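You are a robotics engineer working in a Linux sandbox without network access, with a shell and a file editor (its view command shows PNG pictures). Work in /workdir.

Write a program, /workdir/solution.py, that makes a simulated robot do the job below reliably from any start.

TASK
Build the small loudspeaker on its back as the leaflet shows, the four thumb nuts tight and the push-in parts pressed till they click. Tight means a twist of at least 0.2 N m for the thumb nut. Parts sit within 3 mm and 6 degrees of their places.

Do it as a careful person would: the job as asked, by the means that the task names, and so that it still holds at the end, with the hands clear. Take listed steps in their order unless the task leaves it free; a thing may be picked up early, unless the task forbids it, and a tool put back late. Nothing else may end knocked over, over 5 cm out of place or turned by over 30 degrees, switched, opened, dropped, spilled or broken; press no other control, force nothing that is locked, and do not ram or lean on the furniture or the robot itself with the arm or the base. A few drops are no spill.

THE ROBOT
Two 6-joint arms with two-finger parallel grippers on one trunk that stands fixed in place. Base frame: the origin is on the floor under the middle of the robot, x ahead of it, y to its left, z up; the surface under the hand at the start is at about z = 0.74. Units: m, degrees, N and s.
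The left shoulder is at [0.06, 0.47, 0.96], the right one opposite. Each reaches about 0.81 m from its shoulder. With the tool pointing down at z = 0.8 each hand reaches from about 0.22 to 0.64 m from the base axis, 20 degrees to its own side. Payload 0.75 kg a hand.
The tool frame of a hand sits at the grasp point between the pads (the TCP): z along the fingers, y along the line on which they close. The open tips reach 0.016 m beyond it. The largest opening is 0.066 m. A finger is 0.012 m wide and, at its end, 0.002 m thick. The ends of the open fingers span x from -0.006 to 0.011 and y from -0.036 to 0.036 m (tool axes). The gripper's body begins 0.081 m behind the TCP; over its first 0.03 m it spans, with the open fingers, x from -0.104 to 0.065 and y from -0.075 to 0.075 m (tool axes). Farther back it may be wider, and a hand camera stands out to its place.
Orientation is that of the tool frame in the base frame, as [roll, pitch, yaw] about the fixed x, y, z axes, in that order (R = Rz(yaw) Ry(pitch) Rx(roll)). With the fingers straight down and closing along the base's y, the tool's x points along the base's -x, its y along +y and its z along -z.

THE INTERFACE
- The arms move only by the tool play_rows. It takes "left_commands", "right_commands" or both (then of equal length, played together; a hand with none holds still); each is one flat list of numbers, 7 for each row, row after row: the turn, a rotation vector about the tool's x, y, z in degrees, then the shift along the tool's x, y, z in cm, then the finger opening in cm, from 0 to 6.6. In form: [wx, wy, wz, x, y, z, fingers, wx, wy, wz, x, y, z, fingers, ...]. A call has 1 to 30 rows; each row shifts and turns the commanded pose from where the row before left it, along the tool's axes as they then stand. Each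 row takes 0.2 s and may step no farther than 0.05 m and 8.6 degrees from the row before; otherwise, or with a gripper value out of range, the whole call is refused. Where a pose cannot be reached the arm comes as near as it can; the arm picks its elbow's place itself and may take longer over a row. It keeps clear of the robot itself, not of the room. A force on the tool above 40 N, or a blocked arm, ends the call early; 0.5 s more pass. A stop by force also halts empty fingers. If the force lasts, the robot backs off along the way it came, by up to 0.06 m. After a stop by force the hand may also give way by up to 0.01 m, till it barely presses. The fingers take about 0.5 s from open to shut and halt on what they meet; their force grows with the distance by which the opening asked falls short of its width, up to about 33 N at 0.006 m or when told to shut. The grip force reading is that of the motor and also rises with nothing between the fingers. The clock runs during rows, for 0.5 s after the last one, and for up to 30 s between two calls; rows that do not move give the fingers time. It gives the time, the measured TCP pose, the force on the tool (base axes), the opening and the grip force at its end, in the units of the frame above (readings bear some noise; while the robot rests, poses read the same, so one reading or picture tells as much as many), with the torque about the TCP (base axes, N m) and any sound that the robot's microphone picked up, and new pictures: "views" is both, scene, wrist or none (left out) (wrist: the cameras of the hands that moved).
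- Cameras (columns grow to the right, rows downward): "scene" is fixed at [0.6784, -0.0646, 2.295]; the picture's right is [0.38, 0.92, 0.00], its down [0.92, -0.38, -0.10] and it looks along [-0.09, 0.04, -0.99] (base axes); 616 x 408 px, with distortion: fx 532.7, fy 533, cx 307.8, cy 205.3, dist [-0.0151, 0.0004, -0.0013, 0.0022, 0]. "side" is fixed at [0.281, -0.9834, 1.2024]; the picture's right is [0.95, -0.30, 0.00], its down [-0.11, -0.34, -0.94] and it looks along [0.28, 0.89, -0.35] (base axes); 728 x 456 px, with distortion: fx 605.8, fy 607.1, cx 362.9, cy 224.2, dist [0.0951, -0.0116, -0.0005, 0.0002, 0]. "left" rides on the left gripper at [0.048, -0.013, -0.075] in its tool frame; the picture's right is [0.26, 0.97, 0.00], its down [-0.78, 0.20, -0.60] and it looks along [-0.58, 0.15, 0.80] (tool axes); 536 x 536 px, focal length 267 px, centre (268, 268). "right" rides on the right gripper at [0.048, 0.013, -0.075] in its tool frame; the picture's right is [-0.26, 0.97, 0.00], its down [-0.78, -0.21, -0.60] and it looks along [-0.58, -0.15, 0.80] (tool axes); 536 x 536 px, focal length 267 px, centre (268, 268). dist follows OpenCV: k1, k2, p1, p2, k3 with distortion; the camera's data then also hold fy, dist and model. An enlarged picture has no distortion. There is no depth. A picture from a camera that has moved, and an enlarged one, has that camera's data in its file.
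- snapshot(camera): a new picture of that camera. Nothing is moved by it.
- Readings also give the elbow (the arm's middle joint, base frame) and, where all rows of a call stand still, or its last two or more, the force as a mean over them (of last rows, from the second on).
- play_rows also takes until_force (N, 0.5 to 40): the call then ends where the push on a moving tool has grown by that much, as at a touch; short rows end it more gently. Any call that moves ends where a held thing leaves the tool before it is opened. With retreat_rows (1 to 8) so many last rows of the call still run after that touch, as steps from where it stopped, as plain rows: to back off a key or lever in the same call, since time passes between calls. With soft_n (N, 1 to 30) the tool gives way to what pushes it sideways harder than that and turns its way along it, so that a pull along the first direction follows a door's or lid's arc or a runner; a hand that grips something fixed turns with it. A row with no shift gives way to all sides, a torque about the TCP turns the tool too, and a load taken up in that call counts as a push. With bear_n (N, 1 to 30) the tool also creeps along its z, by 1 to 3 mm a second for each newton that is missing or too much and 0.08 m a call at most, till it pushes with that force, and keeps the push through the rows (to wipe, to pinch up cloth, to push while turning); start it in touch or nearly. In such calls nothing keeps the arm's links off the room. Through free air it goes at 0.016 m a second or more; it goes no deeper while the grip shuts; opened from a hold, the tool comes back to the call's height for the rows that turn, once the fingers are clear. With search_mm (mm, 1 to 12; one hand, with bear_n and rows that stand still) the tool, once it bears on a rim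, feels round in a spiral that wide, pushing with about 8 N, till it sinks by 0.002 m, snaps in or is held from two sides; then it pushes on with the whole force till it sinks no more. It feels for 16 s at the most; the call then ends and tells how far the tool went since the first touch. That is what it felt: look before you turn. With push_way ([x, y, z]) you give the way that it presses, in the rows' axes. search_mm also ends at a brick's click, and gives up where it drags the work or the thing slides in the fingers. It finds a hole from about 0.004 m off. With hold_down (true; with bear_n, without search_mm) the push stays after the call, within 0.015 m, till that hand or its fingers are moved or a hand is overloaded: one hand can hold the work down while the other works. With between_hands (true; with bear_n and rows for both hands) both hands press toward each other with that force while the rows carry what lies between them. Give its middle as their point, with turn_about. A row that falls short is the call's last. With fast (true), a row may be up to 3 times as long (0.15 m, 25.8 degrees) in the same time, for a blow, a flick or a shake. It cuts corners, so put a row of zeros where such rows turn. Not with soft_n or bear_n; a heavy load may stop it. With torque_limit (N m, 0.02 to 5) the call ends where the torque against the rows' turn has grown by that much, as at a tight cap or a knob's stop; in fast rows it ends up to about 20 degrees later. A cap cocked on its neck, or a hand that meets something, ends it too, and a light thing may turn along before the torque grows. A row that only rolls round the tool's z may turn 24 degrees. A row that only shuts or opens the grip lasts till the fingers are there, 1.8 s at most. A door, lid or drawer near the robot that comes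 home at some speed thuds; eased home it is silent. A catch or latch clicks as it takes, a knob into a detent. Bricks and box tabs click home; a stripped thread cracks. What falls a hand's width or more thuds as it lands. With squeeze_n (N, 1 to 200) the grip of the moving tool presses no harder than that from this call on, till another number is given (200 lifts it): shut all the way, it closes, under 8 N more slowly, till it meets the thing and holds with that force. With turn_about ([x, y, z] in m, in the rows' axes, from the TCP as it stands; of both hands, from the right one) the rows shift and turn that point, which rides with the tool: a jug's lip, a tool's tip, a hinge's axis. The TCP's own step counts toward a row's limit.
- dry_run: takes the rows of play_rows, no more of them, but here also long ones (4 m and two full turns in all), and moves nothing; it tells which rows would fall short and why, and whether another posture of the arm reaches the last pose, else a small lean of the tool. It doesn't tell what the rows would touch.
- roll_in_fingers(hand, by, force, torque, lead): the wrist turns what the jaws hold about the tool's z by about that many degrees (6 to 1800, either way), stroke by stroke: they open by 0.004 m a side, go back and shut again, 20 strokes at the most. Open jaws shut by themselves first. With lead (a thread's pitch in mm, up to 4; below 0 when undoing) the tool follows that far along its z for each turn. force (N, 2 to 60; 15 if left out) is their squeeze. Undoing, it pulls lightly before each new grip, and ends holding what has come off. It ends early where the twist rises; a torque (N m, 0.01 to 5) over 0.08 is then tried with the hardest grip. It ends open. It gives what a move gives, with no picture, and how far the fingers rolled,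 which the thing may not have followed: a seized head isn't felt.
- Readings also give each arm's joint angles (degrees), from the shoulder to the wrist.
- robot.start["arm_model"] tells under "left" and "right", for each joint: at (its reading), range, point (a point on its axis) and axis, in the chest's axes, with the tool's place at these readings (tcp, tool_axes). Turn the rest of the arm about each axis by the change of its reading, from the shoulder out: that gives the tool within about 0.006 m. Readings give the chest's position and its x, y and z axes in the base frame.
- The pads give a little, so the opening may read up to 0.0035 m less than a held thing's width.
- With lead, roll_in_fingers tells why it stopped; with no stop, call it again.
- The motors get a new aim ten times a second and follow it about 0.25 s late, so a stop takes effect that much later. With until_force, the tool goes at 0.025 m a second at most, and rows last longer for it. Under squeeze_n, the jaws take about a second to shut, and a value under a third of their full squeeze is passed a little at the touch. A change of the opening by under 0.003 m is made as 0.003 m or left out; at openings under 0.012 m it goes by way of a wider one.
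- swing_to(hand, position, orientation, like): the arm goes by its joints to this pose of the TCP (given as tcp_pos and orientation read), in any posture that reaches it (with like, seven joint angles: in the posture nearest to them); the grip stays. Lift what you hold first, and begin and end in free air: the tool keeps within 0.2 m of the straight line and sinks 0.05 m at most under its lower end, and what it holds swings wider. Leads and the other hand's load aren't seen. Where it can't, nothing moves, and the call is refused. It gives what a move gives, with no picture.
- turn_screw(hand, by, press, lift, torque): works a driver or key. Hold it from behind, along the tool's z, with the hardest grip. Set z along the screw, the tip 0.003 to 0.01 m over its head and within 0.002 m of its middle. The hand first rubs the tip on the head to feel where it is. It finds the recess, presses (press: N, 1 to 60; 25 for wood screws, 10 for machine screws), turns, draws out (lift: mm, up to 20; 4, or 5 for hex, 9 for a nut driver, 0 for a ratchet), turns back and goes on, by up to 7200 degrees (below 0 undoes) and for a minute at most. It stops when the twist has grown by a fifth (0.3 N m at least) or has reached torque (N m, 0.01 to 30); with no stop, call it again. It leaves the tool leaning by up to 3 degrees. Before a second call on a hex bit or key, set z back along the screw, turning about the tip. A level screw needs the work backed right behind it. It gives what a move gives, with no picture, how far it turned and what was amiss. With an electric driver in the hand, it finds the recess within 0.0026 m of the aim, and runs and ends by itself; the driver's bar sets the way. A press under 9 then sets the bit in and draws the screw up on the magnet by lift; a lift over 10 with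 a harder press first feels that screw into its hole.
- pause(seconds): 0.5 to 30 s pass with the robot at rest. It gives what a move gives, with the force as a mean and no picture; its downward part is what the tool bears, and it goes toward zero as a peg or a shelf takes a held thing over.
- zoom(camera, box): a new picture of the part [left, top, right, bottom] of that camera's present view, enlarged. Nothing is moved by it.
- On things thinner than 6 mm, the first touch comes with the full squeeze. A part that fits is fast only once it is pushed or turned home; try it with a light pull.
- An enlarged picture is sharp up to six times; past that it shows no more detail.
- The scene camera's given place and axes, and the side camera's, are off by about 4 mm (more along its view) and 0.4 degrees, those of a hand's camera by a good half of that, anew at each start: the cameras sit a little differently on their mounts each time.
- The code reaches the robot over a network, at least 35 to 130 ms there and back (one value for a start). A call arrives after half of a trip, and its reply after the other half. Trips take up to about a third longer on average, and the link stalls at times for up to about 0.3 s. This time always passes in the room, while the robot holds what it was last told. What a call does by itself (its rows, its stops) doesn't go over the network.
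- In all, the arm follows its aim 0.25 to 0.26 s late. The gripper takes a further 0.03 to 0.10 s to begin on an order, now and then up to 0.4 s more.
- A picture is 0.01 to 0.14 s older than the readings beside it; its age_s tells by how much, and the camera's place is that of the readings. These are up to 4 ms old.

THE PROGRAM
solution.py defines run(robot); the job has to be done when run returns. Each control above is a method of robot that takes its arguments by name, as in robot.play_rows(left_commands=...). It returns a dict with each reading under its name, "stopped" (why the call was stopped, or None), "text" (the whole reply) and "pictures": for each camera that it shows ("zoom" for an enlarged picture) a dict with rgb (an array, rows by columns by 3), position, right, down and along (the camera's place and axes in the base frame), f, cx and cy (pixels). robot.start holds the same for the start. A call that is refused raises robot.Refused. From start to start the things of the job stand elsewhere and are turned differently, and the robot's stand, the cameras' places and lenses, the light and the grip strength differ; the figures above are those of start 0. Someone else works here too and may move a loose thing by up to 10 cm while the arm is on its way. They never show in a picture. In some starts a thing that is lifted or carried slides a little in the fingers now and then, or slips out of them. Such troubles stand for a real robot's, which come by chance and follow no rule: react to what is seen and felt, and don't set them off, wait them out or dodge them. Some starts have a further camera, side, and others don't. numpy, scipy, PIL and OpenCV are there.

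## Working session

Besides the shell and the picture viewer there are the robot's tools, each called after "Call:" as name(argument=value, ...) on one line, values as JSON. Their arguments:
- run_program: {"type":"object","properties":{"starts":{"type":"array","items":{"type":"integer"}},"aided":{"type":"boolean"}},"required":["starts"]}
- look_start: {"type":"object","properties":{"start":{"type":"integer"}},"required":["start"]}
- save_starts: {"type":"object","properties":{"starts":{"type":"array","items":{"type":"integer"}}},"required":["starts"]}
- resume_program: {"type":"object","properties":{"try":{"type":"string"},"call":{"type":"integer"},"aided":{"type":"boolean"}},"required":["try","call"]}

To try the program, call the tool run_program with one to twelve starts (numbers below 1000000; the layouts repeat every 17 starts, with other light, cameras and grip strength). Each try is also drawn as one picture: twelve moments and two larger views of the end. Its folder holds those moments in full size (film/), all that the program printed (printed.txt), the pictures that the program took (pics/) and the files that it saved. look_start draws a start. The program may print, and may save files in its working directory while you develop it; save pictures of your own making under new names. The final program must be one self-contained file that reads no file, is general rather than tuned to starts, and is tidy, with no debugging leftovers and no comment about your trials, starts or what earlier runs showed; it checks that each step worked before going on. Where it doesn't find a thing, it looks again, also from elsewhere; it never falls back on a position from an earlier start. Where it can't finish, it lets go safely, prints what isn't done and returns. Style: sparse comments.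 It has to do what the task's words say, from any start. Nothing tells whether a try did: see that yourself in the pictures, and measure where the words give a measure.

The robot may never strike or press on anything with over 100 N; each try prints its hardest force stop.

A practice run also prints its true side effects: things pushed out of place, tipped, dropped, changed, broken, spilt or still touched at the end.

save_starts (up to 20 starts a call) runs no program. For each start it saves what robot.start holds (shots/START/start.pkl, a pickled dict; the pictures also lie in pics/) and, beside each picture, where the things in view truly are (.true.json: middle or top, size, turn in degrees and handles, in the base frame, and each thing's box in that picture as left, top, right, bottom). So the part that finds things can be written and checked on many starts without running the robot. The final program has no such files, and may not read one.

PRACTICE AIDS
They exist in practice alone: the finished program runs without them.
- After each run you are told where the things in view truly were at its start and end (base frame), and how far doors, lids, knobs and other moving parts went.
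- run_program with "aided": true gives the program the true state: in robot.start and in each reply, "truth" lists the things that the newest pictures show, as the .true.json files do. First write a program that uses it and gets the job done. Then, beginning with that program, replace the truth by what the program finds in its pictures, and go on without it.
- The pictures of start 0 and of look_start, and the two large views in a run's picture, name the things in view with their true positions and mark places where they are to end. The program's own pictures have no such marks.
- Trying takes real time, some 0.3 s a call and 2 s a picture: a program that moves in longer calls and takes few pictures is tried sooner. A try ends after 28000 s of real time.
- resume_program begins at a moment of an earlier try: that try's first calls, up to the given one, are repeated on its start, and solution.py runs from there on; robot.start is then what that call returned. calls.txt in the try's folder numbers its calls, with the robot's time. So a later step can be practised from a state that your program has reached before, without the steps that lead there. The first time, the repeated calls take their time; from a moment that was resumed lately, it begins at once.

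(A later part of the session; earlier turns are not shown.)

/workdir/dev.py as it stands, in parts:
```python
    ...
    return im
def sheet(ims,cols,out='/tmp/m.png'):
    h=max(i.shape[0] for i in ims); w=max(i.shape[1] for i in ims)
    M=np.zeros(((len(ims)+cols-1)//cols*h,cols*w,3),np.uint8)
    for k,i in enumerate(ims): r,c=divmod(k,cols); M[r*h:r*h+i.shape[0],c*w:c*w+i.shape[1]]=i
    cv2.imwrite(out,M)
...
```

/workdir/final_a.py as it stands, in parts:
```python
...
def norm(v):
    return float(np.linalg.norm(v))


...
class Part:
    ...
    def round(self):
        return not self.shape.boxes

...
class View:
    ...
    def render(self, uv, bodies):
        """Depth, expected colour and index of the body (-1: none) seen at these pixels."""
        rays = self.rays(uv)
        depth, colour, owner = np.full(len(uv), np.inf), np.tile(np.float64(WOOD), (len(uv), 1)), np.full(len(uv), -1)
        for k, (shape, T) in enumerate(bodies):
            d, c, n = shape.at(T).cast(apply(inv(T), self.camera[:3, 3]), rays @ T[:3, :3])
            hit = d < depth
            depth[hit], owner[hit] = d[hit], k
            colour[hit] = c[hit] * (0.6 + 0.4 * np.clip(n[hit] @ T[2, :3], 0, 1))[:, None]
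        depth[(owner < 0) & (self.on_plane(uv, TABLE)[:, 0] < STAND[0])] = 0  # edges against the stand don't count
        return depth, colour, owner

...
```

Call:
run_program(starts=[227,228,229,230,231,232,233,234,235,236,237,238], aided=false)

```text
start 227: the program ran to its end; ended at 988 s after 575 calls; force stops 0; side effects: none; picture: runs/050_start227/film.png
truly, at the start (base frame, m): speaker cabinet middle [0.5, -0.014, 0.785], turned -2.0 degrees; damping block middle [0.397, 0.242, 0.752], turned 48.0 degrees; damping block middle [0.345, 0.473, 0.752], turned 117.0 degrees; speaker baffle middle [0.706, -0.427, 0.762], turned -43.0 degrees; crossover board middle [0.287, 0.114, 0.752], turned 8.0 degrees; thumb nut middle [0.492, -0.178, 0.747], turned 50.0 degrees; thumb nut middle [0.312, -0.208, 0.747], turned -142.0 degrees; thumb nut middle [0.645, -0.157, 0.747], turned -9.0 degrees; thumb nut middle [0.637, -0.357, 0.747], turned 93.0 degrees; woofer middle [0.518, 0.187, 0.775], turned -79.0 degrees; tweeter middle [0.621, 0.497, 0.756], turned -84.0 degrees; bass vent middle [0.611, 0.326, 0.755], turned 65.0 degrees; bass vent middle [0.544, 0.434, 0.755], turned -125.0 degrees; level knob middle [0.559, -0.178, 0.749], turned 74.0 degrees
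truly, at the end (base frame, m): speaker cabinet middle [0.295, 0.04, 0.785], turned -98.0 degrees; damping block middle [0.278, 0.093, 0.762], turned 82.0 degrees; damping block middle [0.326, 0.085, 0.762], turned -98.0 degrees; speaker baffle middle [0.295, 0.039, 0.824], turned -98.0 degrees; crossover board middle [0.284, -0.032, 0.769], turned -99.0 degrees; thumb nut middle [0.341, -0.083, 0.831], turned 166.0 degrees; thumb nut middle [0.248, 0.162, 0.831], turned -23.0 degrees; thumb nut middle [0.375, 0.143, 0.831], turned 52.0 degrees; thumb nut middle [0.215, -0.064, 0.831], turned 165.0 degrees; woofer middle [0.302, 0.089, 0.815], turned 124.0 degrees; tweeter middle [0.287, -0.018, 0.818], turned -92.0 degrees; bass vent middle [0.241, 0.017, 0.808], turned 102.0 degrees; bass vent middle [0.34, 0.003, 0.808], turned 26.0 degrees; level knob middle [0.28, -0.068, 0.836], turned -122.0 degrees

start 228: the program ran to its end; ended at 1018 s after 589 calls; force stops 0; side effects: none; picture: runs/050_start228/film.png
truly, at the start (base frame, m): speaker cabinet middle [0.55, 0.016, 0.785], turned 169.0 degrees; damping block middle [0.596, 0.488, 0.752], turned 62.0 degrees; damping block middle [0.383, 0.215, 0.752], turned -12.0 degrees; speaker baffle middle [0.518, -0.472, 0.766], turned -17.0 degrees; crossover board middle [0.642, 0.186, 0.752], turned -132.0 degrees; thumb nut middle [0.517, -0.2, 0.747], turned -91.0 degrees; thumb nut middle [0.322, -0.081, 0.747], turned -80.0 degrees; thumb nut middle [0.428, -0.156, 0.747], turned 35.0 degrees; woofer middle [0.412, 0.402, 0.775], turned -21.0 degrees; tweeter middle [0.569, 0.298, 0.756], turned 84.0 degrees; bass vent middle [0.665, 0.355, 0.755], turned 165.0 degrees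; bass vent middle [0.347, 0.146, 0.755], turned -174.0 degrees; level knob middle [0.648, -0.137, 0.749], turned -5.0 degrees
truly, at the end (base frame, m): speaker cabinet middle [0.295, 0.031, 0.785], turned -94.0 degrees; damping block middle [0.322, 0.079, 0.762], turned -93.0 degrees; damping block middle [0.274, 0.082, 0.762], turned 87.0 degrees; speaker baffle middle [0.294, 0.03, 0.824], turned -94.0 degrees; thumb nut middle [0.224, -0.078, 0.831], turned 30.0 degrees; thumb nut middle [0.238, 0.149, 0.831], turned 38.0 degrees; thumb nut middle [0.366, 0.141, 0.831], turned -172.0 degrees; thumb nut middle [0.351, -0.086, 0.831], turned -139.0 degrees; woofer middle [0.297, 0.08, 0.815], turned -10.0 degrees; tweeter middle [0.29, -0.027, 0.818], turned 51.0 degrees; bass vent middle [0.342, -0.003, 0.808], turned 6.0 degrees; bass vent middle [0.242, 0.004, 0.808], turned -72.0 degrees; level knob middle [0.287, -0.077, 0.836], turned -138.0 degrees

start 229: the program ran to its end; ended at 981 s after 561 calls; force stops 0; side effects: none; picture: runs/050_start229/film.png
truly, at the start (base frame, m): speaker cabinet middle [0.562, 0.142, 0.785], turned 2.0 degrees; damping block middle [0.33, 0.182, 0.752], turned -14.0 degrees; damping block middle [0.621, 0.627, 0.752], turned -65.0 degrees; speaker baffle middle [0.587, -0.273, 0.765], turned 163.0 degrees; crossover board middle [0.623, 0.461, 0.752], turned 143.0 degrees; thumb nut middle [0.372, -0.16, 0.747], turned 96.0 degrees; thumb nut middle [0.463, -0.088, 0.747], turned 171.0 degrees; thumb nut middle [0.414, -0.033, 0.747], turned -180.0 degrees; woofer middle [0.372, 0.373, 0.775], turned 86.0 degrees; tweeter middle [0.488, 0.513, 0.756], turned -29.0 degrees; bass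 vent middle [0.655, 0.375, 0.755], turned 11.0 degrees; bass vent middle [0.521, 0.331, 0.755], turned 80.0 degrees; level knob middle [0.58, -0.031, 0.749], turned -36.0 degrees
truly, at the end (base frame, m): speaker cabinet middle [0.295, 0.037, 0.785], turned -87.0 degrees; damping block middle [0.269, 0.086, 0.762], turned -87.0 degrees; damping block middle [0.316, 0.088, 0.762], turned 93.0 degrees; speaker baffle middle [0.294, 0.036, 0.824], turned -87.0 degrees; crossover board middle [0.298, -0.035, 0.769], turned -88.0 degrees; thumb nut middle [0.364, -0.074, 0.831], turned -157.0 degrees; thumb nut middle [0.353, 0.154, 0.831], turned 6.0 degrees; thumb nut middle [0.236, -0.08, 0.831], turned -122.0 degrees; thumb nut middle [0.225, 0.148, 0.831], turned -53.0 degrees; woofer middle [0.292, 0.086, 0.815], turned -92.0 degrees; tweeter middle [0.297, -0.022, 0.818], turned 141.0 degrees; bass vent middle [0.346, 0.009, 0.808], turned 36.0 degrees; bass vent middle [0.246, 0.004, 0.808], turned 9.0 degrees; level knob middle [0.299, -0.072, 0.836], turned -24.0 degrees

start 230: the program ran to its end; ended at 1143 s after 643 calls; force stops 0; side effects: none; picture: runs/050_start230/film.png
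truly, at the start (base frame, m): speaker cabinet middle [0.399, -0.079, 0.785], turned 85.0 degrees; damping block middle [0.394, 0.107, 0.752], turned -69.0 degrees; damping block middle [0.519, 0.455, 0.752], turned 46.0 degrees; speaker baffle middle [0.694, -0.46, 0.765], turned 69.0 degrees; crossover board middle [0.572, 0.258, 0.752], turned -22.0 degrees; thumb nut middle [0.555, -0.074, 0.747], turned 54.0 degrees; thumb nut middle [0.513, -0.283, 0.747], turned 57.0 degrees; thumb nut middle [0.357, -0.319, 0.747], turned 135.0 degrees; thumb nut middle [0.382, -0.488, 0.747], turned 175.0 degrees; woofer middle [0.606, 0.043, 0.775], turned -156.0 degrees; tweeter middle [0.64, 0.46, 0.756], turned 1.0 degrees; bass vent middle [0.734, 0.394, 0.755], turned 175.0 degrees; bass vent middle [0.313, 0.211, 0.755], turned 2.0 degrees; level knob middle [0.614, -0.103, 0.749], turned 90.0 degrees; baffle rest middle [0.683, -0.38, 0.747], turned -94.0 degrees
truly, at the end (base frame, m): speaker cabinet middle [0.285, 0.028, 0.785], turned 91.0 degrees; damping block middle [0.311, -0.022, 0.762], turned -89.0 degrees; speaker baffle middle [0.285, 0.028, 0.824], turned 91.0 degrees; crossover board middle [0.284, 0.1, 0.769], turned 91.0 degrees; thumb nut middle [0.219, 0.141, 0.831], turned -101.0 degrees; thumb nut middle [0.224, -0.087, 0.831], turned -36.0 degrees; thumb nut middle [0.352, -0.084, 0.831], turned 19.0 degrees; thumb nut middle [0.347, 0.144, 0.831], turned 83.0 degrees; woofer middle [0.286, -0.022, 0.815], turned 104.0 degrees; tweeter middle [0.283, 0.086, 0.818], turned 152.0 degrees; bass vent middle [0.234, 0.056, 0.808], turned -156.0 degrees; bass vent middle [0.334, 0.059, 0.808], turned 159.0 degrees; level knob middle [0.282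, 0.136, 0.836], turned 1.0 degrees

start 231: the program ran to its end; ended at 941 s after 571 calls; force stops 0; side effects: none; picture: runs/050_start231/film.png
truly, at the start (base frame, m): speaker cabinet middle [0.518, 0.027, 0.785], turned 95.0 degrees; damping block middle [0.716, 0.369, 0.752], turned -81.0 degrees; damping block middle [0.618, 0.476, 0.752], turned -47.0 degrees; speaker baffle middle [0.579, -0.381, 0.764], turned 121.0 degrees; crossover board middle [0.459, 0.317, 0.752], turned -128.0 degrees; thumb nut middle [0.382, 0.07, 0.747], turned -38.0 degrees; thumb nut middle [0.484, -0.171, 0.747], turned -74.0 degrees; thumb nut middle [0.379, -0.297, 0.747], turned 16.0 degrees; thumb nut middle [0.478, -0.303, 0.747], turned 94.0 degrees; woofer middle [0.337, 0.266, 0.775], turned -81.0 degrees; tweeter middle [0.774, 0.449, 0.756], turned 91.0 degrees; bass vent middle [0.59, 0.287, 0.755], turned -112.0 degrees; bass vent middle [0.482, 0.414, 0.755], turned -2.0 degrees; level knob middle [0.318, -0.01, 0.749], turned 163.0 degrees; baffle rest middle [0.644, -0.258, 0.747], turned -88.0 degrees
truly, at the end (base frame, m): speaker cabinet middle [0.292, 0.023, 0.785], turned 91.0 degrees; damping block middle [0.269, -0.027, 0.762], turned -90.0 degrees; damping block middle [0.317, -0.027, 0.762], turned 91.0 degrees; speaker baffle middle [0.292, 0.022, 0.824], turned 91.0 degrees; crossover board middle [0.291, 0.095, 0.769], turned 90.0 degrees; thumb nut middle [0.227, 0.136, 0.831], turned -55.0 degrees; thumb nut middle [0.355, 0.137, 0.831], turned -88.0 degrees; thumb nut middle [0.229, -0.092, 0.831], turned -82.0 degrees; thumb nut middle [0.357, -0.091, 0.831], turned 18.0 degrees; woofer middle [0.292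, -0.028, 0.815], turned -80.0 degrees; tweeter middle [0.291, 0.08, 0.818], turned 107.0 degrees; bass vent middle [0.241, 0.051, 0.808], turned -46.0 degrees; bass vent middle [0.341, 0.053, 0.808], turned 124.0 degrees; level knob middle [0.29, 0.13, 0.836], turned 20.0 degrees

start 232: the program ran to its end; ended at 1132 s after 643 calls; force stops 2, the hardest at 40 N; side effects: none; picture: runs/050_start232/film.png
truly, at the start (base frame, m): speaker cabinet middle [0.431, 0.052, 0.785], turned -51.0 degrees; damping block middle [0.466, 0.467, 0.752], turned 46.0 degrees; damping block middle [0.717, 0.387, 0.752], turned 71.0 degrees; speaker baffle middle [0.729, -0.353, 0.763], turned 111.0 degrees; crossover board middle [0.648, 0.135, 0.752], turned 93.0 degrees; thumb nut middle [0.515, -0.296, 0.747], turned 173.0 degrees; thumb nut middle [0.424, -0.217, 0.747], turned 143.0 degrees; thumb nut middle [0.448, -0.151, 0.747], turned -59.0 degrees; thumb nut middle [0.637, -0.094, 0.747], turned 120.0 degrees; woofer middle [0.538, 0.314, 0.775], turned -108.0 degrees; tweeter middle [0.691, 0.463, 0.756], turned -170.0 degrees; bass vent middle [0.319, 0.299, 0.755], turned -55.0 degrees; bass vent middle [0.38, 0.39, 0.755], turned -140.0 degrees; level knob middle [0.527, -0.178, 0.749], turned -157.0 degrees; baffle rest middle [0.646, -0.27, 0.747], turned -86.0 degrees
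truly, at the end (base frame, m): speaker cabinet middle [0.305, 0.051, 0.785], turned -90.0 degrees; damping block middle [0.282, 0.1, 0.762], turned 90.0 degrees; damping block middle [0.329, 0.101, 0.762], turned -90.0 degrees; speaker baffle middle [0.305, 0.05, 0.824], turned -91.0 degrees; crossover board middle [0.305, -0.021, 0.769], turned -91.0 degrees; thumb nut middle [0.24, -0.063, 0.831], turned -59.0 degrees; thumb nut middle [0.368, -0.064, 0.831], turned -98.0 degrees; thumb nut middle [0.242, 0.165, 0.831], turned 122.0 degrees; thumb nut middle [0.37, 0.164, 0.831], turned 37.0 degrees; woofer middle [0.305, 0.1, 0.815], turned -124.0 degrees; tweeter middle [0.304, -0.008, 0.818], turned -96.0 degrees; bass vent middle [0.354, 0.02, 0.808], turned 82.0 degrees; bass vent middle [0.254, 0.021, 0.808], turned -122.0 degrees; level knob middle [0.304, -0.058, 0.836], turned -83.0 degrees

start 233: the program ran to its end; ended at 1019 s after 597 calls; force stops 0; side effects: none; picture: runs/050_start233/film.png
truly, at the start (base frame, m): speaker cabinet middle [0.433, -0.01, 0.785], turned -132.0 degrees; damping block middle [0.58, 0.466, 0.752], turned 89.0 degrees; damping block middle [0.305, 0.299, 0.752], turned 117.0 degrees; speaker baffle middle [0.597, -0.458, 0.765], turned 32.0 degrees; crossover board middle [0.611, 0.347, 0.752], turned -170.0 degrees; thumb nut middle [0.321, -0.197, 0.747], turned 97.0 degrees; thumb nut middle [0.568, -0.211, 0.747], turned 59.0 degrees; thumb nut middle [0.647, -0.16, 0.747], turned 79.0 degrees; thumb nut middle [0.526, -0.465, 0.747], turned 157.0 degrees; woofer middle [0.606, 0.219, 0.775], turned 90.0 degrees; tweeter middle [0.468, 0.315, 0.756], turned -9.0 degrees; bass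 vent middle [0.642, 0.049, 0.755], turned -58.0 degrees; bass vent middle [0.415, 0.398, 0.755], turned -129.0 degrees; level knob middle [0.643, -0.061, 0.749], turned -147.0 degrees
truly, at the end (base frame, m): speaker cabinet middle [0.297, 0.042, 0.785], turned -91.0 degrees; damping block middle [0.275, 0.092, 0.762], turned 89.0 degrees; damping block middle [0.322, 0.092, 0.762], turned -91.0 degrees; speaker baffle middle [0.296, 0.041, 0.824], turned -91.0 degrees; crossover board middle [0.295, -0.03, 0.769], turned -91.0 degrees; thumb nut middle [0.235, 0.157, 0.831], turned 172.0 degrees; thumb nut middle [0.363, 0.154, 0.831], turned -132.0 degrees; thumb nut middle [0.23, -0.071, 0.831], turned -150.0 degrees; thumb nut middle [0.358, -0.074, 0.831], turned -72.0 degrees; woofer middle [0.297, 0.091, 0.815], turned 119.0 degrees; tweeter middle [0.295, -0.017, 0.818], turned 178.0 degrees; bass vent middle [0.345, 0.01, 0.808], turned -112.0 degrees; bass vent middle [0.245, 0.012, 0.808], turned -127.0 degrees; level knob middle [0.294, -0.067, 0.836], turned -26.0 degrees

start 234: the program ran to its end; ended at 1069 s after 588 calls; force stops 1, the hardest at 40 N; side effects: none; picture: runs/050_start234/film.png
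truly, at the start (base frame, m): speaker cabinet middle [0.384, 0.065, 0.785], turned -94.0 degrees; damping block middle [0.606, 0.477, 0.752], turned -175.0 degrees; damping block middle [0.465, 0.284, 0.752], turned 119.0 degrees; speaker baffle middle [0.673, -0.365, 0.766], turned -105.0 degrees; crossover board middle [0.62, -0.029, 0.752], turned 146.0 degrees; thumb nut middle [0.471, -0.258, 0.747], turned 87.0 degrees; thumb nut middle [0.524, -0.057, 0.747], turned 16.0 degrees; thumb nut middle [0.545, -0.116, 0.747], turned -26.0 degrees; thumb nut middle [0.329, -0.284, 0.747], turned -35.0 degrees; woofer middle [0.639, 0.238, 0.775], turned -74.0 degrees; tweeter middle [0.285, 0.477, 0.756], turned -145.0 degrees; bass vent middle [0.527, 0.374, 0.755], turned -132.0 degrees; bass vent middle [0.442, 0.436, 0.755], turned 77.0 degrees; level knob middle [0.529, 0.114, 0.749], turned 157.0 degrees
truly, at the end (base frame, m): speaker cabinet middle [0.289, 0.061, 0.785], turned -89.0 degrees; damping block middle [0.313, 0.111, 0.762], turned -89.0 degrees; speaker baffle middle [0.29, 0.061, 0.824], turned -89.0 degrees; crossover board middle [0.29, -0.011, 0.769], turned -89.0 degrees; thumb nut middle [0.355, -0.052, 0.831], turned -157.0 degrees; thumb nut middle [0.224, 0.174, 0.831], turned 140.0 degrees; thumb nut middle [0.352, 0.176, 0.831], turned 172.0 degrees; thumb nut middle [0.227, -0.054, 0.831], turned 90.0 degrees; woofer middle [0.289, 0.111, 0.815], turned -151.0 degrees; tweeter middle [0.291, 0.003, 0.818], turned -10.0 degrees; bass vent middle [0.34, 0.031, 0.808], turned 129.0 degrees; bass vent middle [0.24, 0.03, 0.808], turned 2.0 degrees; level knob middle [0.292, -0.047, 0.836], turned 142.0 degrees

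start 235: the program ran to its end; ended at 1001 s after 591 calls; force stops 0; side effects: none; picture: runs/050_start235/film.png
truly, at the start (base frame, m): speaker cabinet middle [0.518, -0.071, 0.785], turned -88.0 degrees; damping block middle [0.515, 0.299, 0.752], turned 79.0 degrees; damping block middle [0.615, 0.293, 0.752], turned -178.0 degrees; speaker baffle middle [0.548, -0.36, 0.76], turned 11.0 degrees; crossover board middle [0.481, 0.194, 0.752], turned -19.0 degrees; thumb nut middle [0.54, -0.26, 0.747], turned 77.0 degrees; thumb nut middle [0.328, -0.091, 0.747], turned -169.0 degrees; thumb nut middle [0.669, -0.143, 0.747], turned -130.0 degrees; thumb nut middle [0.335, -0.297, 0.747], turned 163.0 degrees; woofer middle [0.345, 0.274, 0.775], turned -83.0 degrees; tweeter middle [0.612, 0.174, 0.756], turned 100.0 degrees; bass vent middle [0.719, 0.346, 0.755], turned -120.0 degrees; bass vent middle [0.37, 0.386, 0.755], turned -73.0 degrees; level knob middle [0.407, -0.074, 0.749], turned -137.0 degrees
truly, at the end (base frame, m): speaker cabinet middle [0.298, 0.039, 0.785], turned -96.0 degrees; damping block middle [0.28, 0.092, 0.762], turned 84.0 degrees; damping block middle [0.328, 0.086, 0.762], turned -96.0 degrees; speaker baffle middle [0.298, 0.039, 0.824], turned -96.0 degrees; crossover board middle [0.29, -0.032, 0.769], turned -97.0 degrees; thumb nut middle [0.222, -0.067, 0.831], turned -168.0 degrees; thumb nut middle [0.246, 0.16, 0.831], turned -38.0 degrees; thumb nut middle [0.373, 0.146, 0.831], turned -68.0 degrees; thumb nut middle [0.349, -0.081, 0.831], turned -70.0 degrees; woofer middle [0.303, 0.089, 0.815], turned -41.0 degrees; tweeter middle [0.291, -0.019, 0.818], turned -115.0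 degrees; bass vent middle [0.344, 0.004, 0.808], turned -138.0 degrees; bass vent middle [0.245, 0.014, 0.808], turned -166.0 degrees; level knob middle [0.286, -0.068, 0.836], turned -77.0 degrees

start 236: the program ran to its end; ended at 1087 s after 633 calls; force stops 1, the hardest at 40 N; side effects: none; picture: runs/050_start236/film.png
truly, at the start (base frame, m): speaker cabinet middle [0.524, -0.092, 0.785], turned -11.0 degrees; damping block middle [0.346, 0.25, 0.752], turned 64.0 degrees; damping block middle [0.647, 0.228, 0.752], turned -88.0 degrees; speaker baffle middle [0.762, -0.404, 0.761], turned 28.0 degrees; crossover board middle [0.484, 0.333, 0.752], turned -71.0 degrees; thumb nut middle [0.513, -0.368, 0.747], turned 12.0 degrees; thumb nut middle [0.449, -0.35, 0.747], turned -96.0 degrees; thumb nut middle [0.4, -0.276, 0.747], turned 86.0 degrees; thumb nut middle [0.488, -0.418, 0.747], turned 52.0 degrees; woofer middle [0.357, 0.124, 0.775], turned -174.0 degrees; tweeter middle [0.543, 0.077, 0.756], turned 97.0 degrees; bass vent middle [0.608, 0.461, 0.755], turned -113.0 degrees; bass vent middle [0.729, 0.44, 0.755], turned 106.0 degrees; level knob middle [0.562, -0.362, 0.749], turned 7.0 degrees
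truly, at the end (base frame, m): speaker cabinet middle [0.304, 0.048, 0.785], turned -89.0 degrees; damping block middle [0.328, 0.098, 0.762], turned 91.0 degrees; speaker baffle middle [0.304, 0.047, 0.824], turned -89.0 degrees; crossover board middle [0.306, -0.024, 0.769], turned -89.0 degrees; thumb nut middle [0.37, -0.065, 0.831], turned 159.0 degrees; thumb nut middle [0.366, 0.163, 0.831], turned 50.0 degrees; thumb nut middle [0.238, 0.161, 0.831], turned -87.0 degrees; thumb nut middle [0.242, -0.067, 0.831], turned 176.0 degrees; woofer middle [0.303, 0.097, 0.815], turned 66.0 degrees; tweeter middle [0.305, -0.011, 0.818], turned -66.0 degrees; bass vent middle [0.254, 0.016, 0.808], turned -172.0 degrees; bass vent middle [0.354, 0.018, 0.808], turned -142.0 degrees; level knob middle [0.306, -0.061, 0.836], turned 143.0 degrees

start 237: the program ran to its end; ended at 1135 s after 666 calls; force stops 0; side effects: none; picture: runs/050_start237/film.png
truly, at the start (base frame, m): speaker cabinet middle [0.561, 0.004, 0.785], turned -1.0 degrees; damping block middle [0.724, 0.32, 0.752], turned -11.0 degrees; damping block middle [0.633, 0.256, 0.752], turned -93.0 degrees; speaker baffle middle [0.636, -0.426, 0.764], turned -141.0 degrees; crossover board middle [0.645, 0.157, 0.752], turned 168.0 degrees; thumb nut middle [0.391, -0.121, 0.747], turned -30.0 degrees; thumb nut middle [0.38, 0.073, 0.747], turned -75.0 degrees; thumb nut middle [0.423, -0.414, 0.747], turned 98.0 degrees; thumb nut middle [0.385, -0.208, 0.747], turned -170.0 degrees; woofer middle [0.477, 0.177, 0.775], turned -17.0 degrees; tweeter middle [0.354, 0.178, 0.756], turned -2.0 degrees; bass vent middle [0.524, 0.391, 0.755], turned -2.0 degrees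; bass vent middle [0.379, 0.406, 0.755], turned -28.0 degrees; level knob middle [0.443, -0.359, 0.749], turned -79.0 degrees; baffle rest middle [0.589, -0.347, 0.747], turned -97.0 degrees
truly, at the end (base frame, m): speaker cabinet middle [0.292, 0.053, 0.785], turned -95.0 degrees; damping block middle [0.32, 0.099, 0.762], turned -95.0 degrees; damping block middle [0.272, 0.105, 0.762], turned -95.0 degrees; speaker baffle middle [0.293, 0.052, 0.824], turned -95.0 degrees; thumb nut middle [0.218, -0.055, 0.831], turned 97.0 degrees; thumb nut middle [0.239, 0.172, 0.831], turned 40.0 degrees; thumb nut middle [0.345, -0.067, 0.831], turned -137.0 degrees; thumb nut middle [0.366, 0.16, 0.831], turned -46.0 degrees; woofer middle [0.297, 0.102, 0.815], turned -174.0 degrees; tweeter middle [0.288, -0.006, 0.818], turned -170.0 degrees; bass vent middle [0.24, 0.026, 0.808], turned 107.0 degrees; bass vent middle [0.34, 0.017, 0.808], turned 153.0 degrees; level knob middle [0.283, -0.056, 0.836], turned -115.0 degrees

start 238: the program ran to its end; ended at 1107 s after 642 calls; force stops 0; side effects: none; picture: runs/050_start238/film.png
truly, at the start (base frame, m): speaker cabinet middle [0.601, -0.062, 0.785], turned 175.0 degrees; damping block middle [0.554, 0.399, 0.752], turned 102.0 degrees; damping block middle [0.694, 0.346, 0.752], turned -21.0 degrees; speaker baffle middle [0.671, -0.322, 0.756], turned -149.0 degrees; crossover board middle [0.714, 0.238, 0.752], turned 103.0 degrees; thumb nut middle [0.48, -0.249, 0.747], turned -178.0 degrees; thumb nut middle [0.405, -0.08, 0.747], turned 170.0 degrees; thumb nut middle [0.475, -0.394, 0.747], turned -180.0 degrees; thumb nut middle [0.372, -0.026, 0.747], turned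 -150.0 degrees; woofer middle [0.488, 0.252, 0.775], turned -1.0 degrees; tweeter middle [0.514, 0.143, 0.756], turned 87.0 degrees; bass vent middle [0.603, 0.153, 0.755], turned -173.0 degrees; bass vent middle [0.38, 0.346, 0.755], turned -105.0 degrees; level knob middle [0.41, -0.268, 0.749], turned 12.0 degrees
truly, at the end (base frame, m): speaker cabinet middle [0.288, 0.039, 0.785], turned -91.0 degrees; damping block middle [0.265, 0.089, 0.762], turned 90.0 degrees; damping block middle [0.312, 0.088, 0.762], turned -90.0 degrees; speaker baffle middle [0.287, 0.038, 0.824], turned -91.0 degrees; crossover board middle [0.287, -0.033, 0.769], turned -90.0 degrees; thumb nut middle [0.223, -0.074, 0.831], turned -56.0 degrees; thumb nut middle [0.225, 0.154, 0.831], turned -84.0 degrees; thumb nut middle [0.351, -0.076, 0.831], turned -54.0 degrees; thumb nut middle [0.353, 0.152, 0.831], turned -83.0 degrees; woofer middle [0.288, 0.088, 0.815], turned -120.0 degrees; tweeter middle [0.287, -0.02, 0.818], turned 54.0 degrees; bass vent middle [0.337, 0.008, 0.808], turned -114.0 degrees; bass vent middle [0.237, 0.009, 0.808], turned -159.0 degrees; level knob middle [0.286, -0.07, 0.836], turned 72.0 degrees
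```

```bash
cd /workdir && for d in runs/050_*; do echo "$d printed: [$(cat $d/printed.txt | tr '\n' '|' | cut -c1-200)] zoom-groups: $(awk '{print $4}' $d/calls.txt | uniq | grep -c zoom)"; done; cat > chk.py <<'E'
import numpy as np,re,sys
# baffle x y yaw | nuts | woofer | tweeter | vents | knob | board | blocks
D={
227:"295 39 -98|341 -83 248 162 375 143 215 -64|302 89|287 -18|241 17 340 3|280 -68|284 -32|278 93 326 85",
228:"294 30 -94|224 -78 238 149 366 141 351 -86|297 80|290 -27|342 -3 242 4|287 -77||322 79 274 82",
229:"294 36 -87|364 -74 353 154 236 -80 225 148|292 86|297 -22|346 9 246 4|299 -72|298 -35|269 86 316 88",
230:"285 28 91|219 141 224 -87 352 -84 347 144|286 -22|283 86|234 56 334 59|282 136|284 100|311 -22",
231:"292 22 91|227 136 355 137 229 -92 357 -91|292 -28|291 80|241 51 341 53|290 130|291 95|269 -27 317 -27",
232:"305 50 -91|240 -63 368 -64 242 165 370 164|305 100|304 -8|354 20 254 21|304 -58|305 -21|282 100 329 101",
233:"296 41 -91|235 157 363 154 230 -71 358 -74|297 91|295 -17|345 10 245 12|294 -67|295 -30|275 92 322 92",
234:"290 61 -89|355 -52 224 174 352 176 227 -54|289 111|291 3|340 31 240 30|292 -47|290 -11|313 111",
235:"298 39 -96|222 -67 246 160 373 146 349 -81|303 89|291 -19|344 4 245 14|286 -68|290 -32|280 92 328 86",
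236:"304 47 -89|370 -65 366 163 238 161 242 -67|303 97|305 -11|254 16 354 18|306 -61|306 -24|328 98",
237:"293 52 -95|218 -55 239 172 345 -67 366 160|297 102|288 -6|240 26 340 17|283 -56||320 99 272 105",
238:"287 38 -91|223 -74 225 154 351 -76 353 152|288 88|287 -20|337 8 237 9|286 -70|287 -33|265 89 312 88"}
S=[[(114*i,64*j) for i in(-1,1) for j in(-1,1)],[(-50,0)],[(58,0)],[(30,50),(30,-50)],[(108,0)],[(72,0)],[(-50,23.75),(-50,-23.75)]]
for n,s in D.items():
    f=[np.array(x.split(),float) for x in s.split('|')]; a=np.radians(f[0][2]); R=np.array([[np.cos(a),-np.sin(a)],[np.sin(a),np.cos(a)]])
    print(n,[round(max([min(np.linalg.norm((p-f[0][:2])@R-q) for q in seats) for p in g.reshape(-1,2)],default=-1),1) for g,seats in zip(f[1:],S)])
E
python3 chk.py | sed 's/np.float64//g'; python3 - <<'E'
import cv2,glob,numpy as np
ims=[]
for d in sorted(glob.glob('/workdir/runs/050_*')):
    f=sorted(glob.glob(d+'/film/*.png'))[-1]; im=cv2.imread(f); im=cv2.resize(im,(500,int(500*im.shape[0]/im.shape[1])))
    c=np.zeros((350,500,3),np.uint8); c[:min(350,im.shape[0])]=im[:350]; cv2.putText(c,d[-3:],(5,22),0,.7,(0,255,255),2); ims.append(c)
cv2.imwrite('/tmp/m.png',np.vstack([np.hstack(ims[i:i+4]) for i in (0,4,8)]))
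E
```

```text
runs/050_start227 printed: [] zoom-groups: 4
runs/050_start228 printed: [] zoom-groups: 4
runs/050_start229 printed: [] zoom-groups: 3
runs/050_start230 printed: [] zoom-groups: 5
runs/050_start231 printed: [] zoom-groups: 3
runs/050_start232 printed: [] zoom-groups: 4
runs/050_start233 printed: [] zoom-groups: 4
runs/050_start234 printed: [] zoom-groups: 2
runs/050_start235 printed: [] zoom-groups: 3
runs/050_start236 printed: [] zoom-groups: 3
runs/050_start237 printed: [] zoom-groups: 3
runs/050_start238 printed: [] zoom-groups: 2
227 [(1.5), (0.5), (0.4), (0.8), (0.1), (1.0), (1.3)]
228 [(2.5), (0.5), (0.9), (0.5), (0.9), -1, (1.1)]
229 [(1.7), (0.6), (0.1), (0.7), (0.7), (0.9), (1.9)]
230 [(1.3), (0.1), (1.0), (1.2), (1.1), (0.3), (1.4)]
231 [(1.5), (0.9), (0.0), (0.5), (0.1), (1.0), (1.4)]
232 [(1.5), (0.9), (0.0), (1.0), (0.9), (1.6), (1.6)]
233 [(1.3), (0.1), (0.0), (0.5), (0.1), (1.0), (2.0)]
234 [(1.0), (0.1), (0.0), (1.0), (0.1), (1.3), (0.4)]
235 [(1.0), (0.4), (1.0), (0.6), (0.8), (0.8), (1.2)]
236 [(1.1), (0.1), (0.0), (0.5), (0.1), (1.2), (1.3)]
237 [(1.8), (0.4), (0.2), (0.8), (0.7), -1, (2.0)]
238 [(2.3), (0.1), (1.0), (1.0), (0.9), (1.6), (1.1)]
```

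View /tmp/m.png

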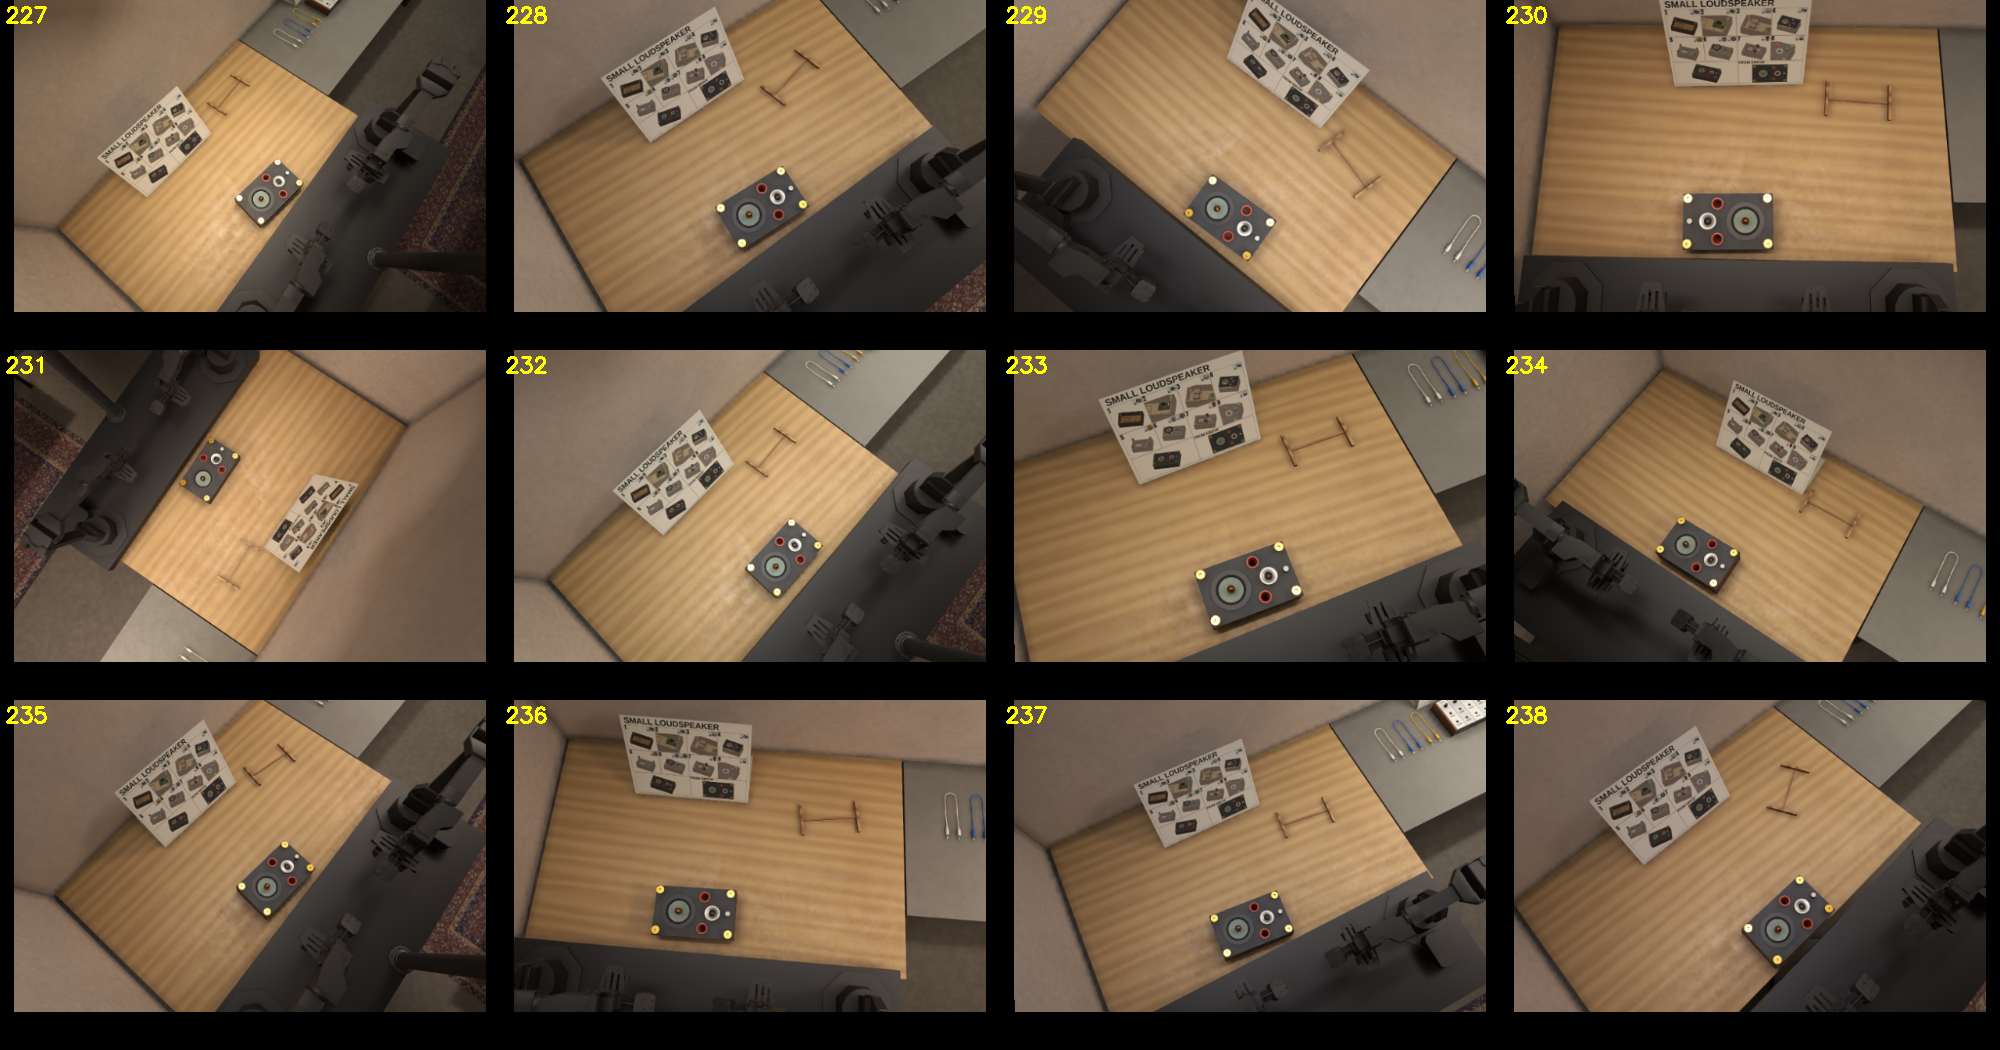

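```bash
cd /workdir && for d in runs/050_*; do echo "== $d"; awk '{n=$4; if(n=="zoom" && p!="zoom" && $1>45) print "  at",$1,$2"s:",h; h=h" "substr(n,1,4); if(length(h)>60) h=substr(h,length(h)-59); p=n}' $d/calls.txt; done; ls runs/050_start230/pics | head -5; cat runs/050_start230/pics/$(ls runs/050_start230/pics | grep "left.json" | head -1) | cut -c1-400; awk 'NF>4' runs/050_*/calls.txt | head -5
```

```text
== runs/050_start227
  at 48 56.5s:  zoom zoom zoom zoom zoom play swin play snap play play swin
  at 199 286.3s:  snap play snap play snap play play snap play play snap swin
== runs/050_start228
  at 206 293.7s:  play snap play snap play play snap play play snap play swin
== runs/050_start229
  at 178 251.1s:  play snap play snap play play snap play play snap play swin
== runs/050_start230
  at 115 162.9s:  snap play play snap play play swin play snap play play swin
  at 198 303.8s:  play swin play snap play play play snap play play play swin
  at 296 514.8s:  play play play play play play play play play play play swin
== runs/050_start231
  at 205 265.7s:  play snap play snap play play snap play play snap play swin
== runs/050_start232
  at 166 250.5s:  play play play play play swin snap play play play play swin
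  at 300 508.5s:  play play play snap play swin swin play snap play play swin
== runs/050_start233
  at 147 197.2s:  play snap play snap play play snap play play snap play swin
  at 468 833.9s:  snap play play play play snap play swin play play play swin
== runs/050_start234
== runs/050_start235
  at 170 232.9s:  play play swin swin play snap play play play play play swin
== runs/050_start236
  at 302 489.3s:  play play play snap play swin swin play snap play play swin
== runs/050_start237
  at 518 932.5s:  play swin play snap play play play play play play play swin
== runs/050_start238
000_left.json
000_left.png
000_right.json
000_right.png
000_scene.json
{"position": [0.2389, 0.0354, 1.1166], "right": [-0.2541, 0.9671, 0.0125], "down": [0.7799, 0.1973, 0.594], "along": [0.572, 0.1607, -0.8043], "f": 267.4, "cx": 268.0, "cy": 268.0, "age_s": 0.041}
```

```bash
cd /workdir && cat > resurvey.py <<'E'
import cv2,glob,os,sys,numpy as np,json
ims=[]
for d in sorted(glob.glob('/workdir/runs/%s_*'%sys.argv[1])):
    calls=[l.split() for l in open(d+'/calls.txt') if l[0].isdigit()]
    fs=[f for f in sorted(glob.glob(d+'/pics/*.png')) if not os.path.basename(f).startswith('000')]
    cs=[i for i,c in enumerate(calls) if c[3] in('zoom','snapshot')]
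    if len(cs)!=len(fs): print(d,len(cs),len(fs)); continue
    groups=[k for k in range(1,len(cs)) if calls[cs[k]][3]=='zoom' and calls[cs[k-1]][3]!='zoom']
    for k in groups[1:]:
        tail=''.join(c[3][0] if c[3]!='snapshot' else 'S' for c in calls[cs[k-1]:cs[k]])
        if tail=='Sps': continue
        nxt=next(j for j in range(k,len(cs)) if calls[cs[j]][3]=='snapshot')
        pair=np.hstack([cv2.resize(cv2.imread(fs[j]),(300,300)) for j in (k-1,nxt)])
        cv2.putText(pair,'%s %s %s'%(d[-3:],calls[cs[k]][0],tail[:24]),(4,20),0,.6,(0,255,255),2); ims.append(pair)
while len(ims)%3: ims.append(np.zeros_like(ims[0]))
cv2.imwrite('/tmp/m.png',np.vstack([np.hstack(ims[i:i+3]) for i in range(0,len(ims),3)]))
E
python3 resurvey.py 050
```

```text
(no output)
```

View /tmp/m.png

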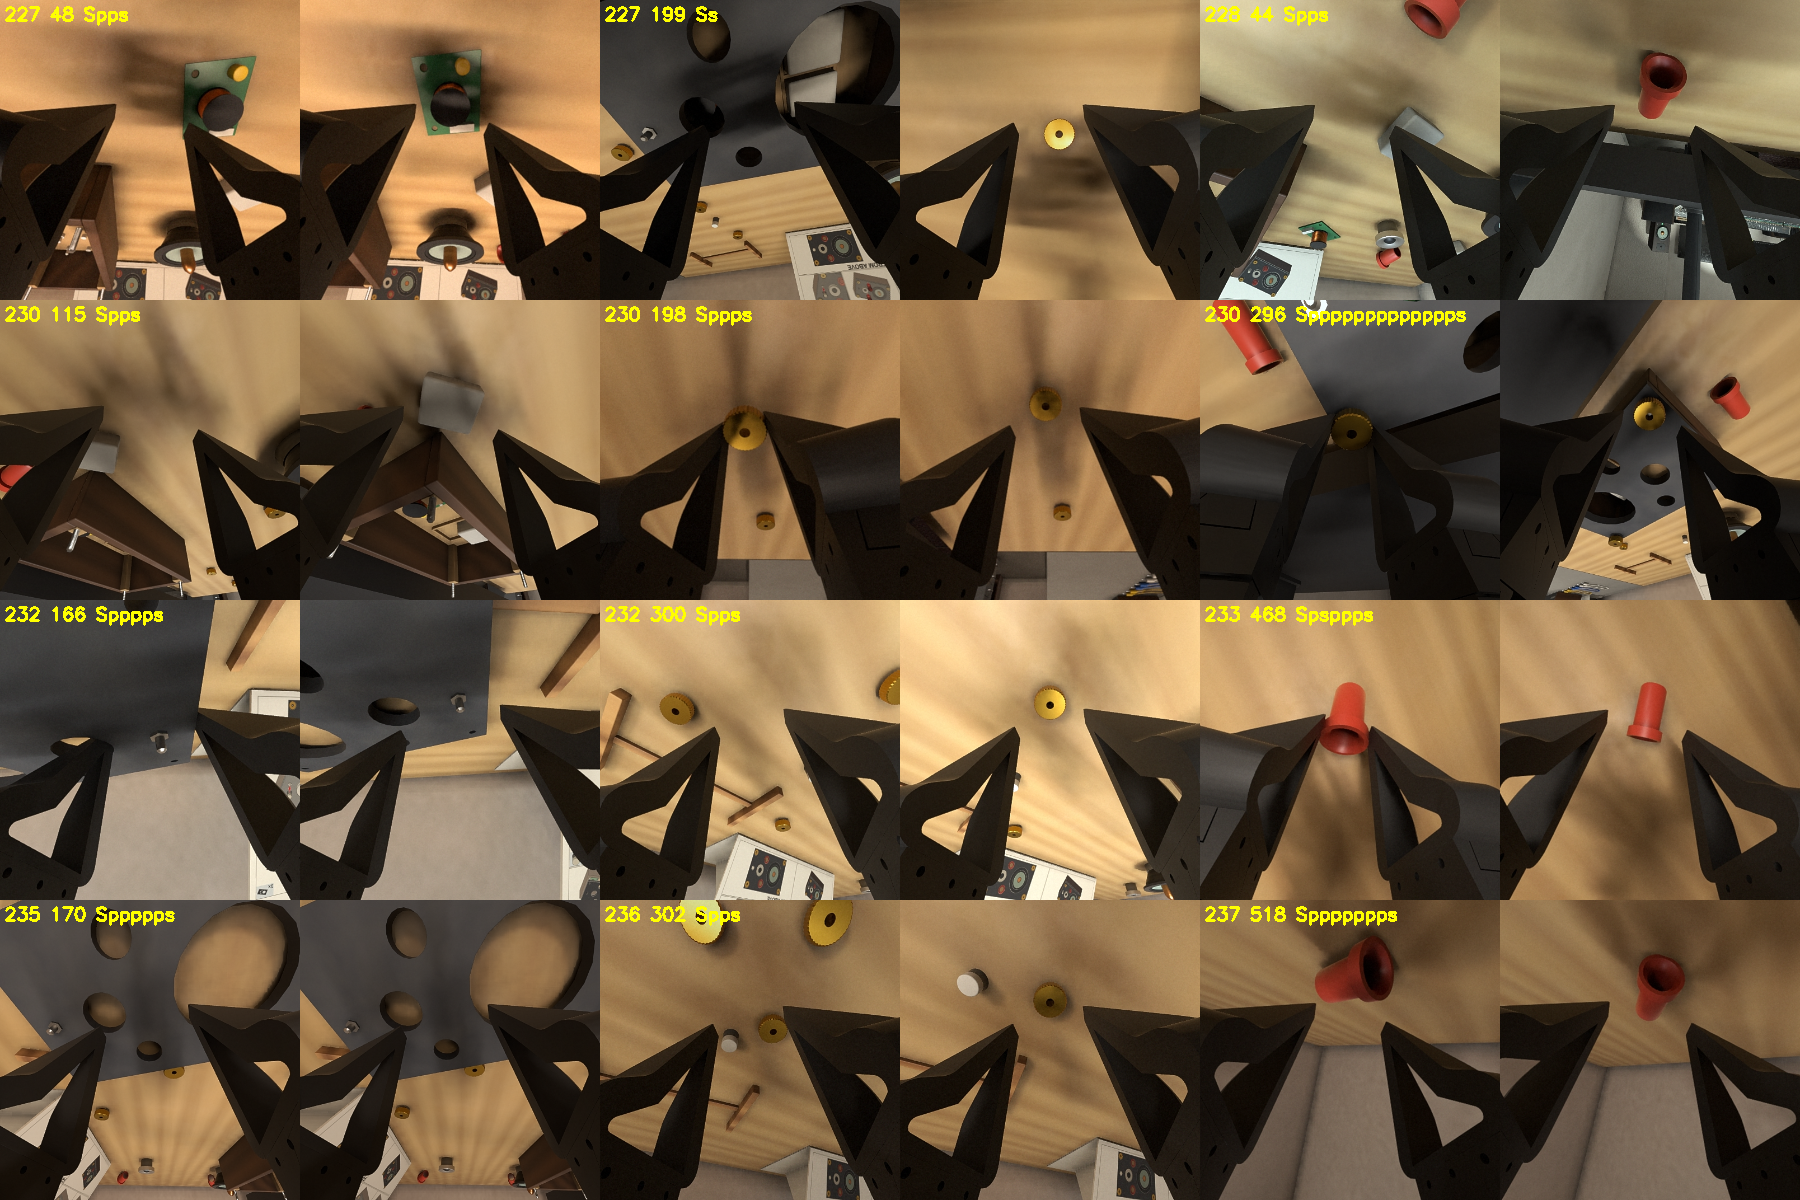

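```bash
cd /workdir && cmp solution.py final_a.py
```

```text
(no output)
```

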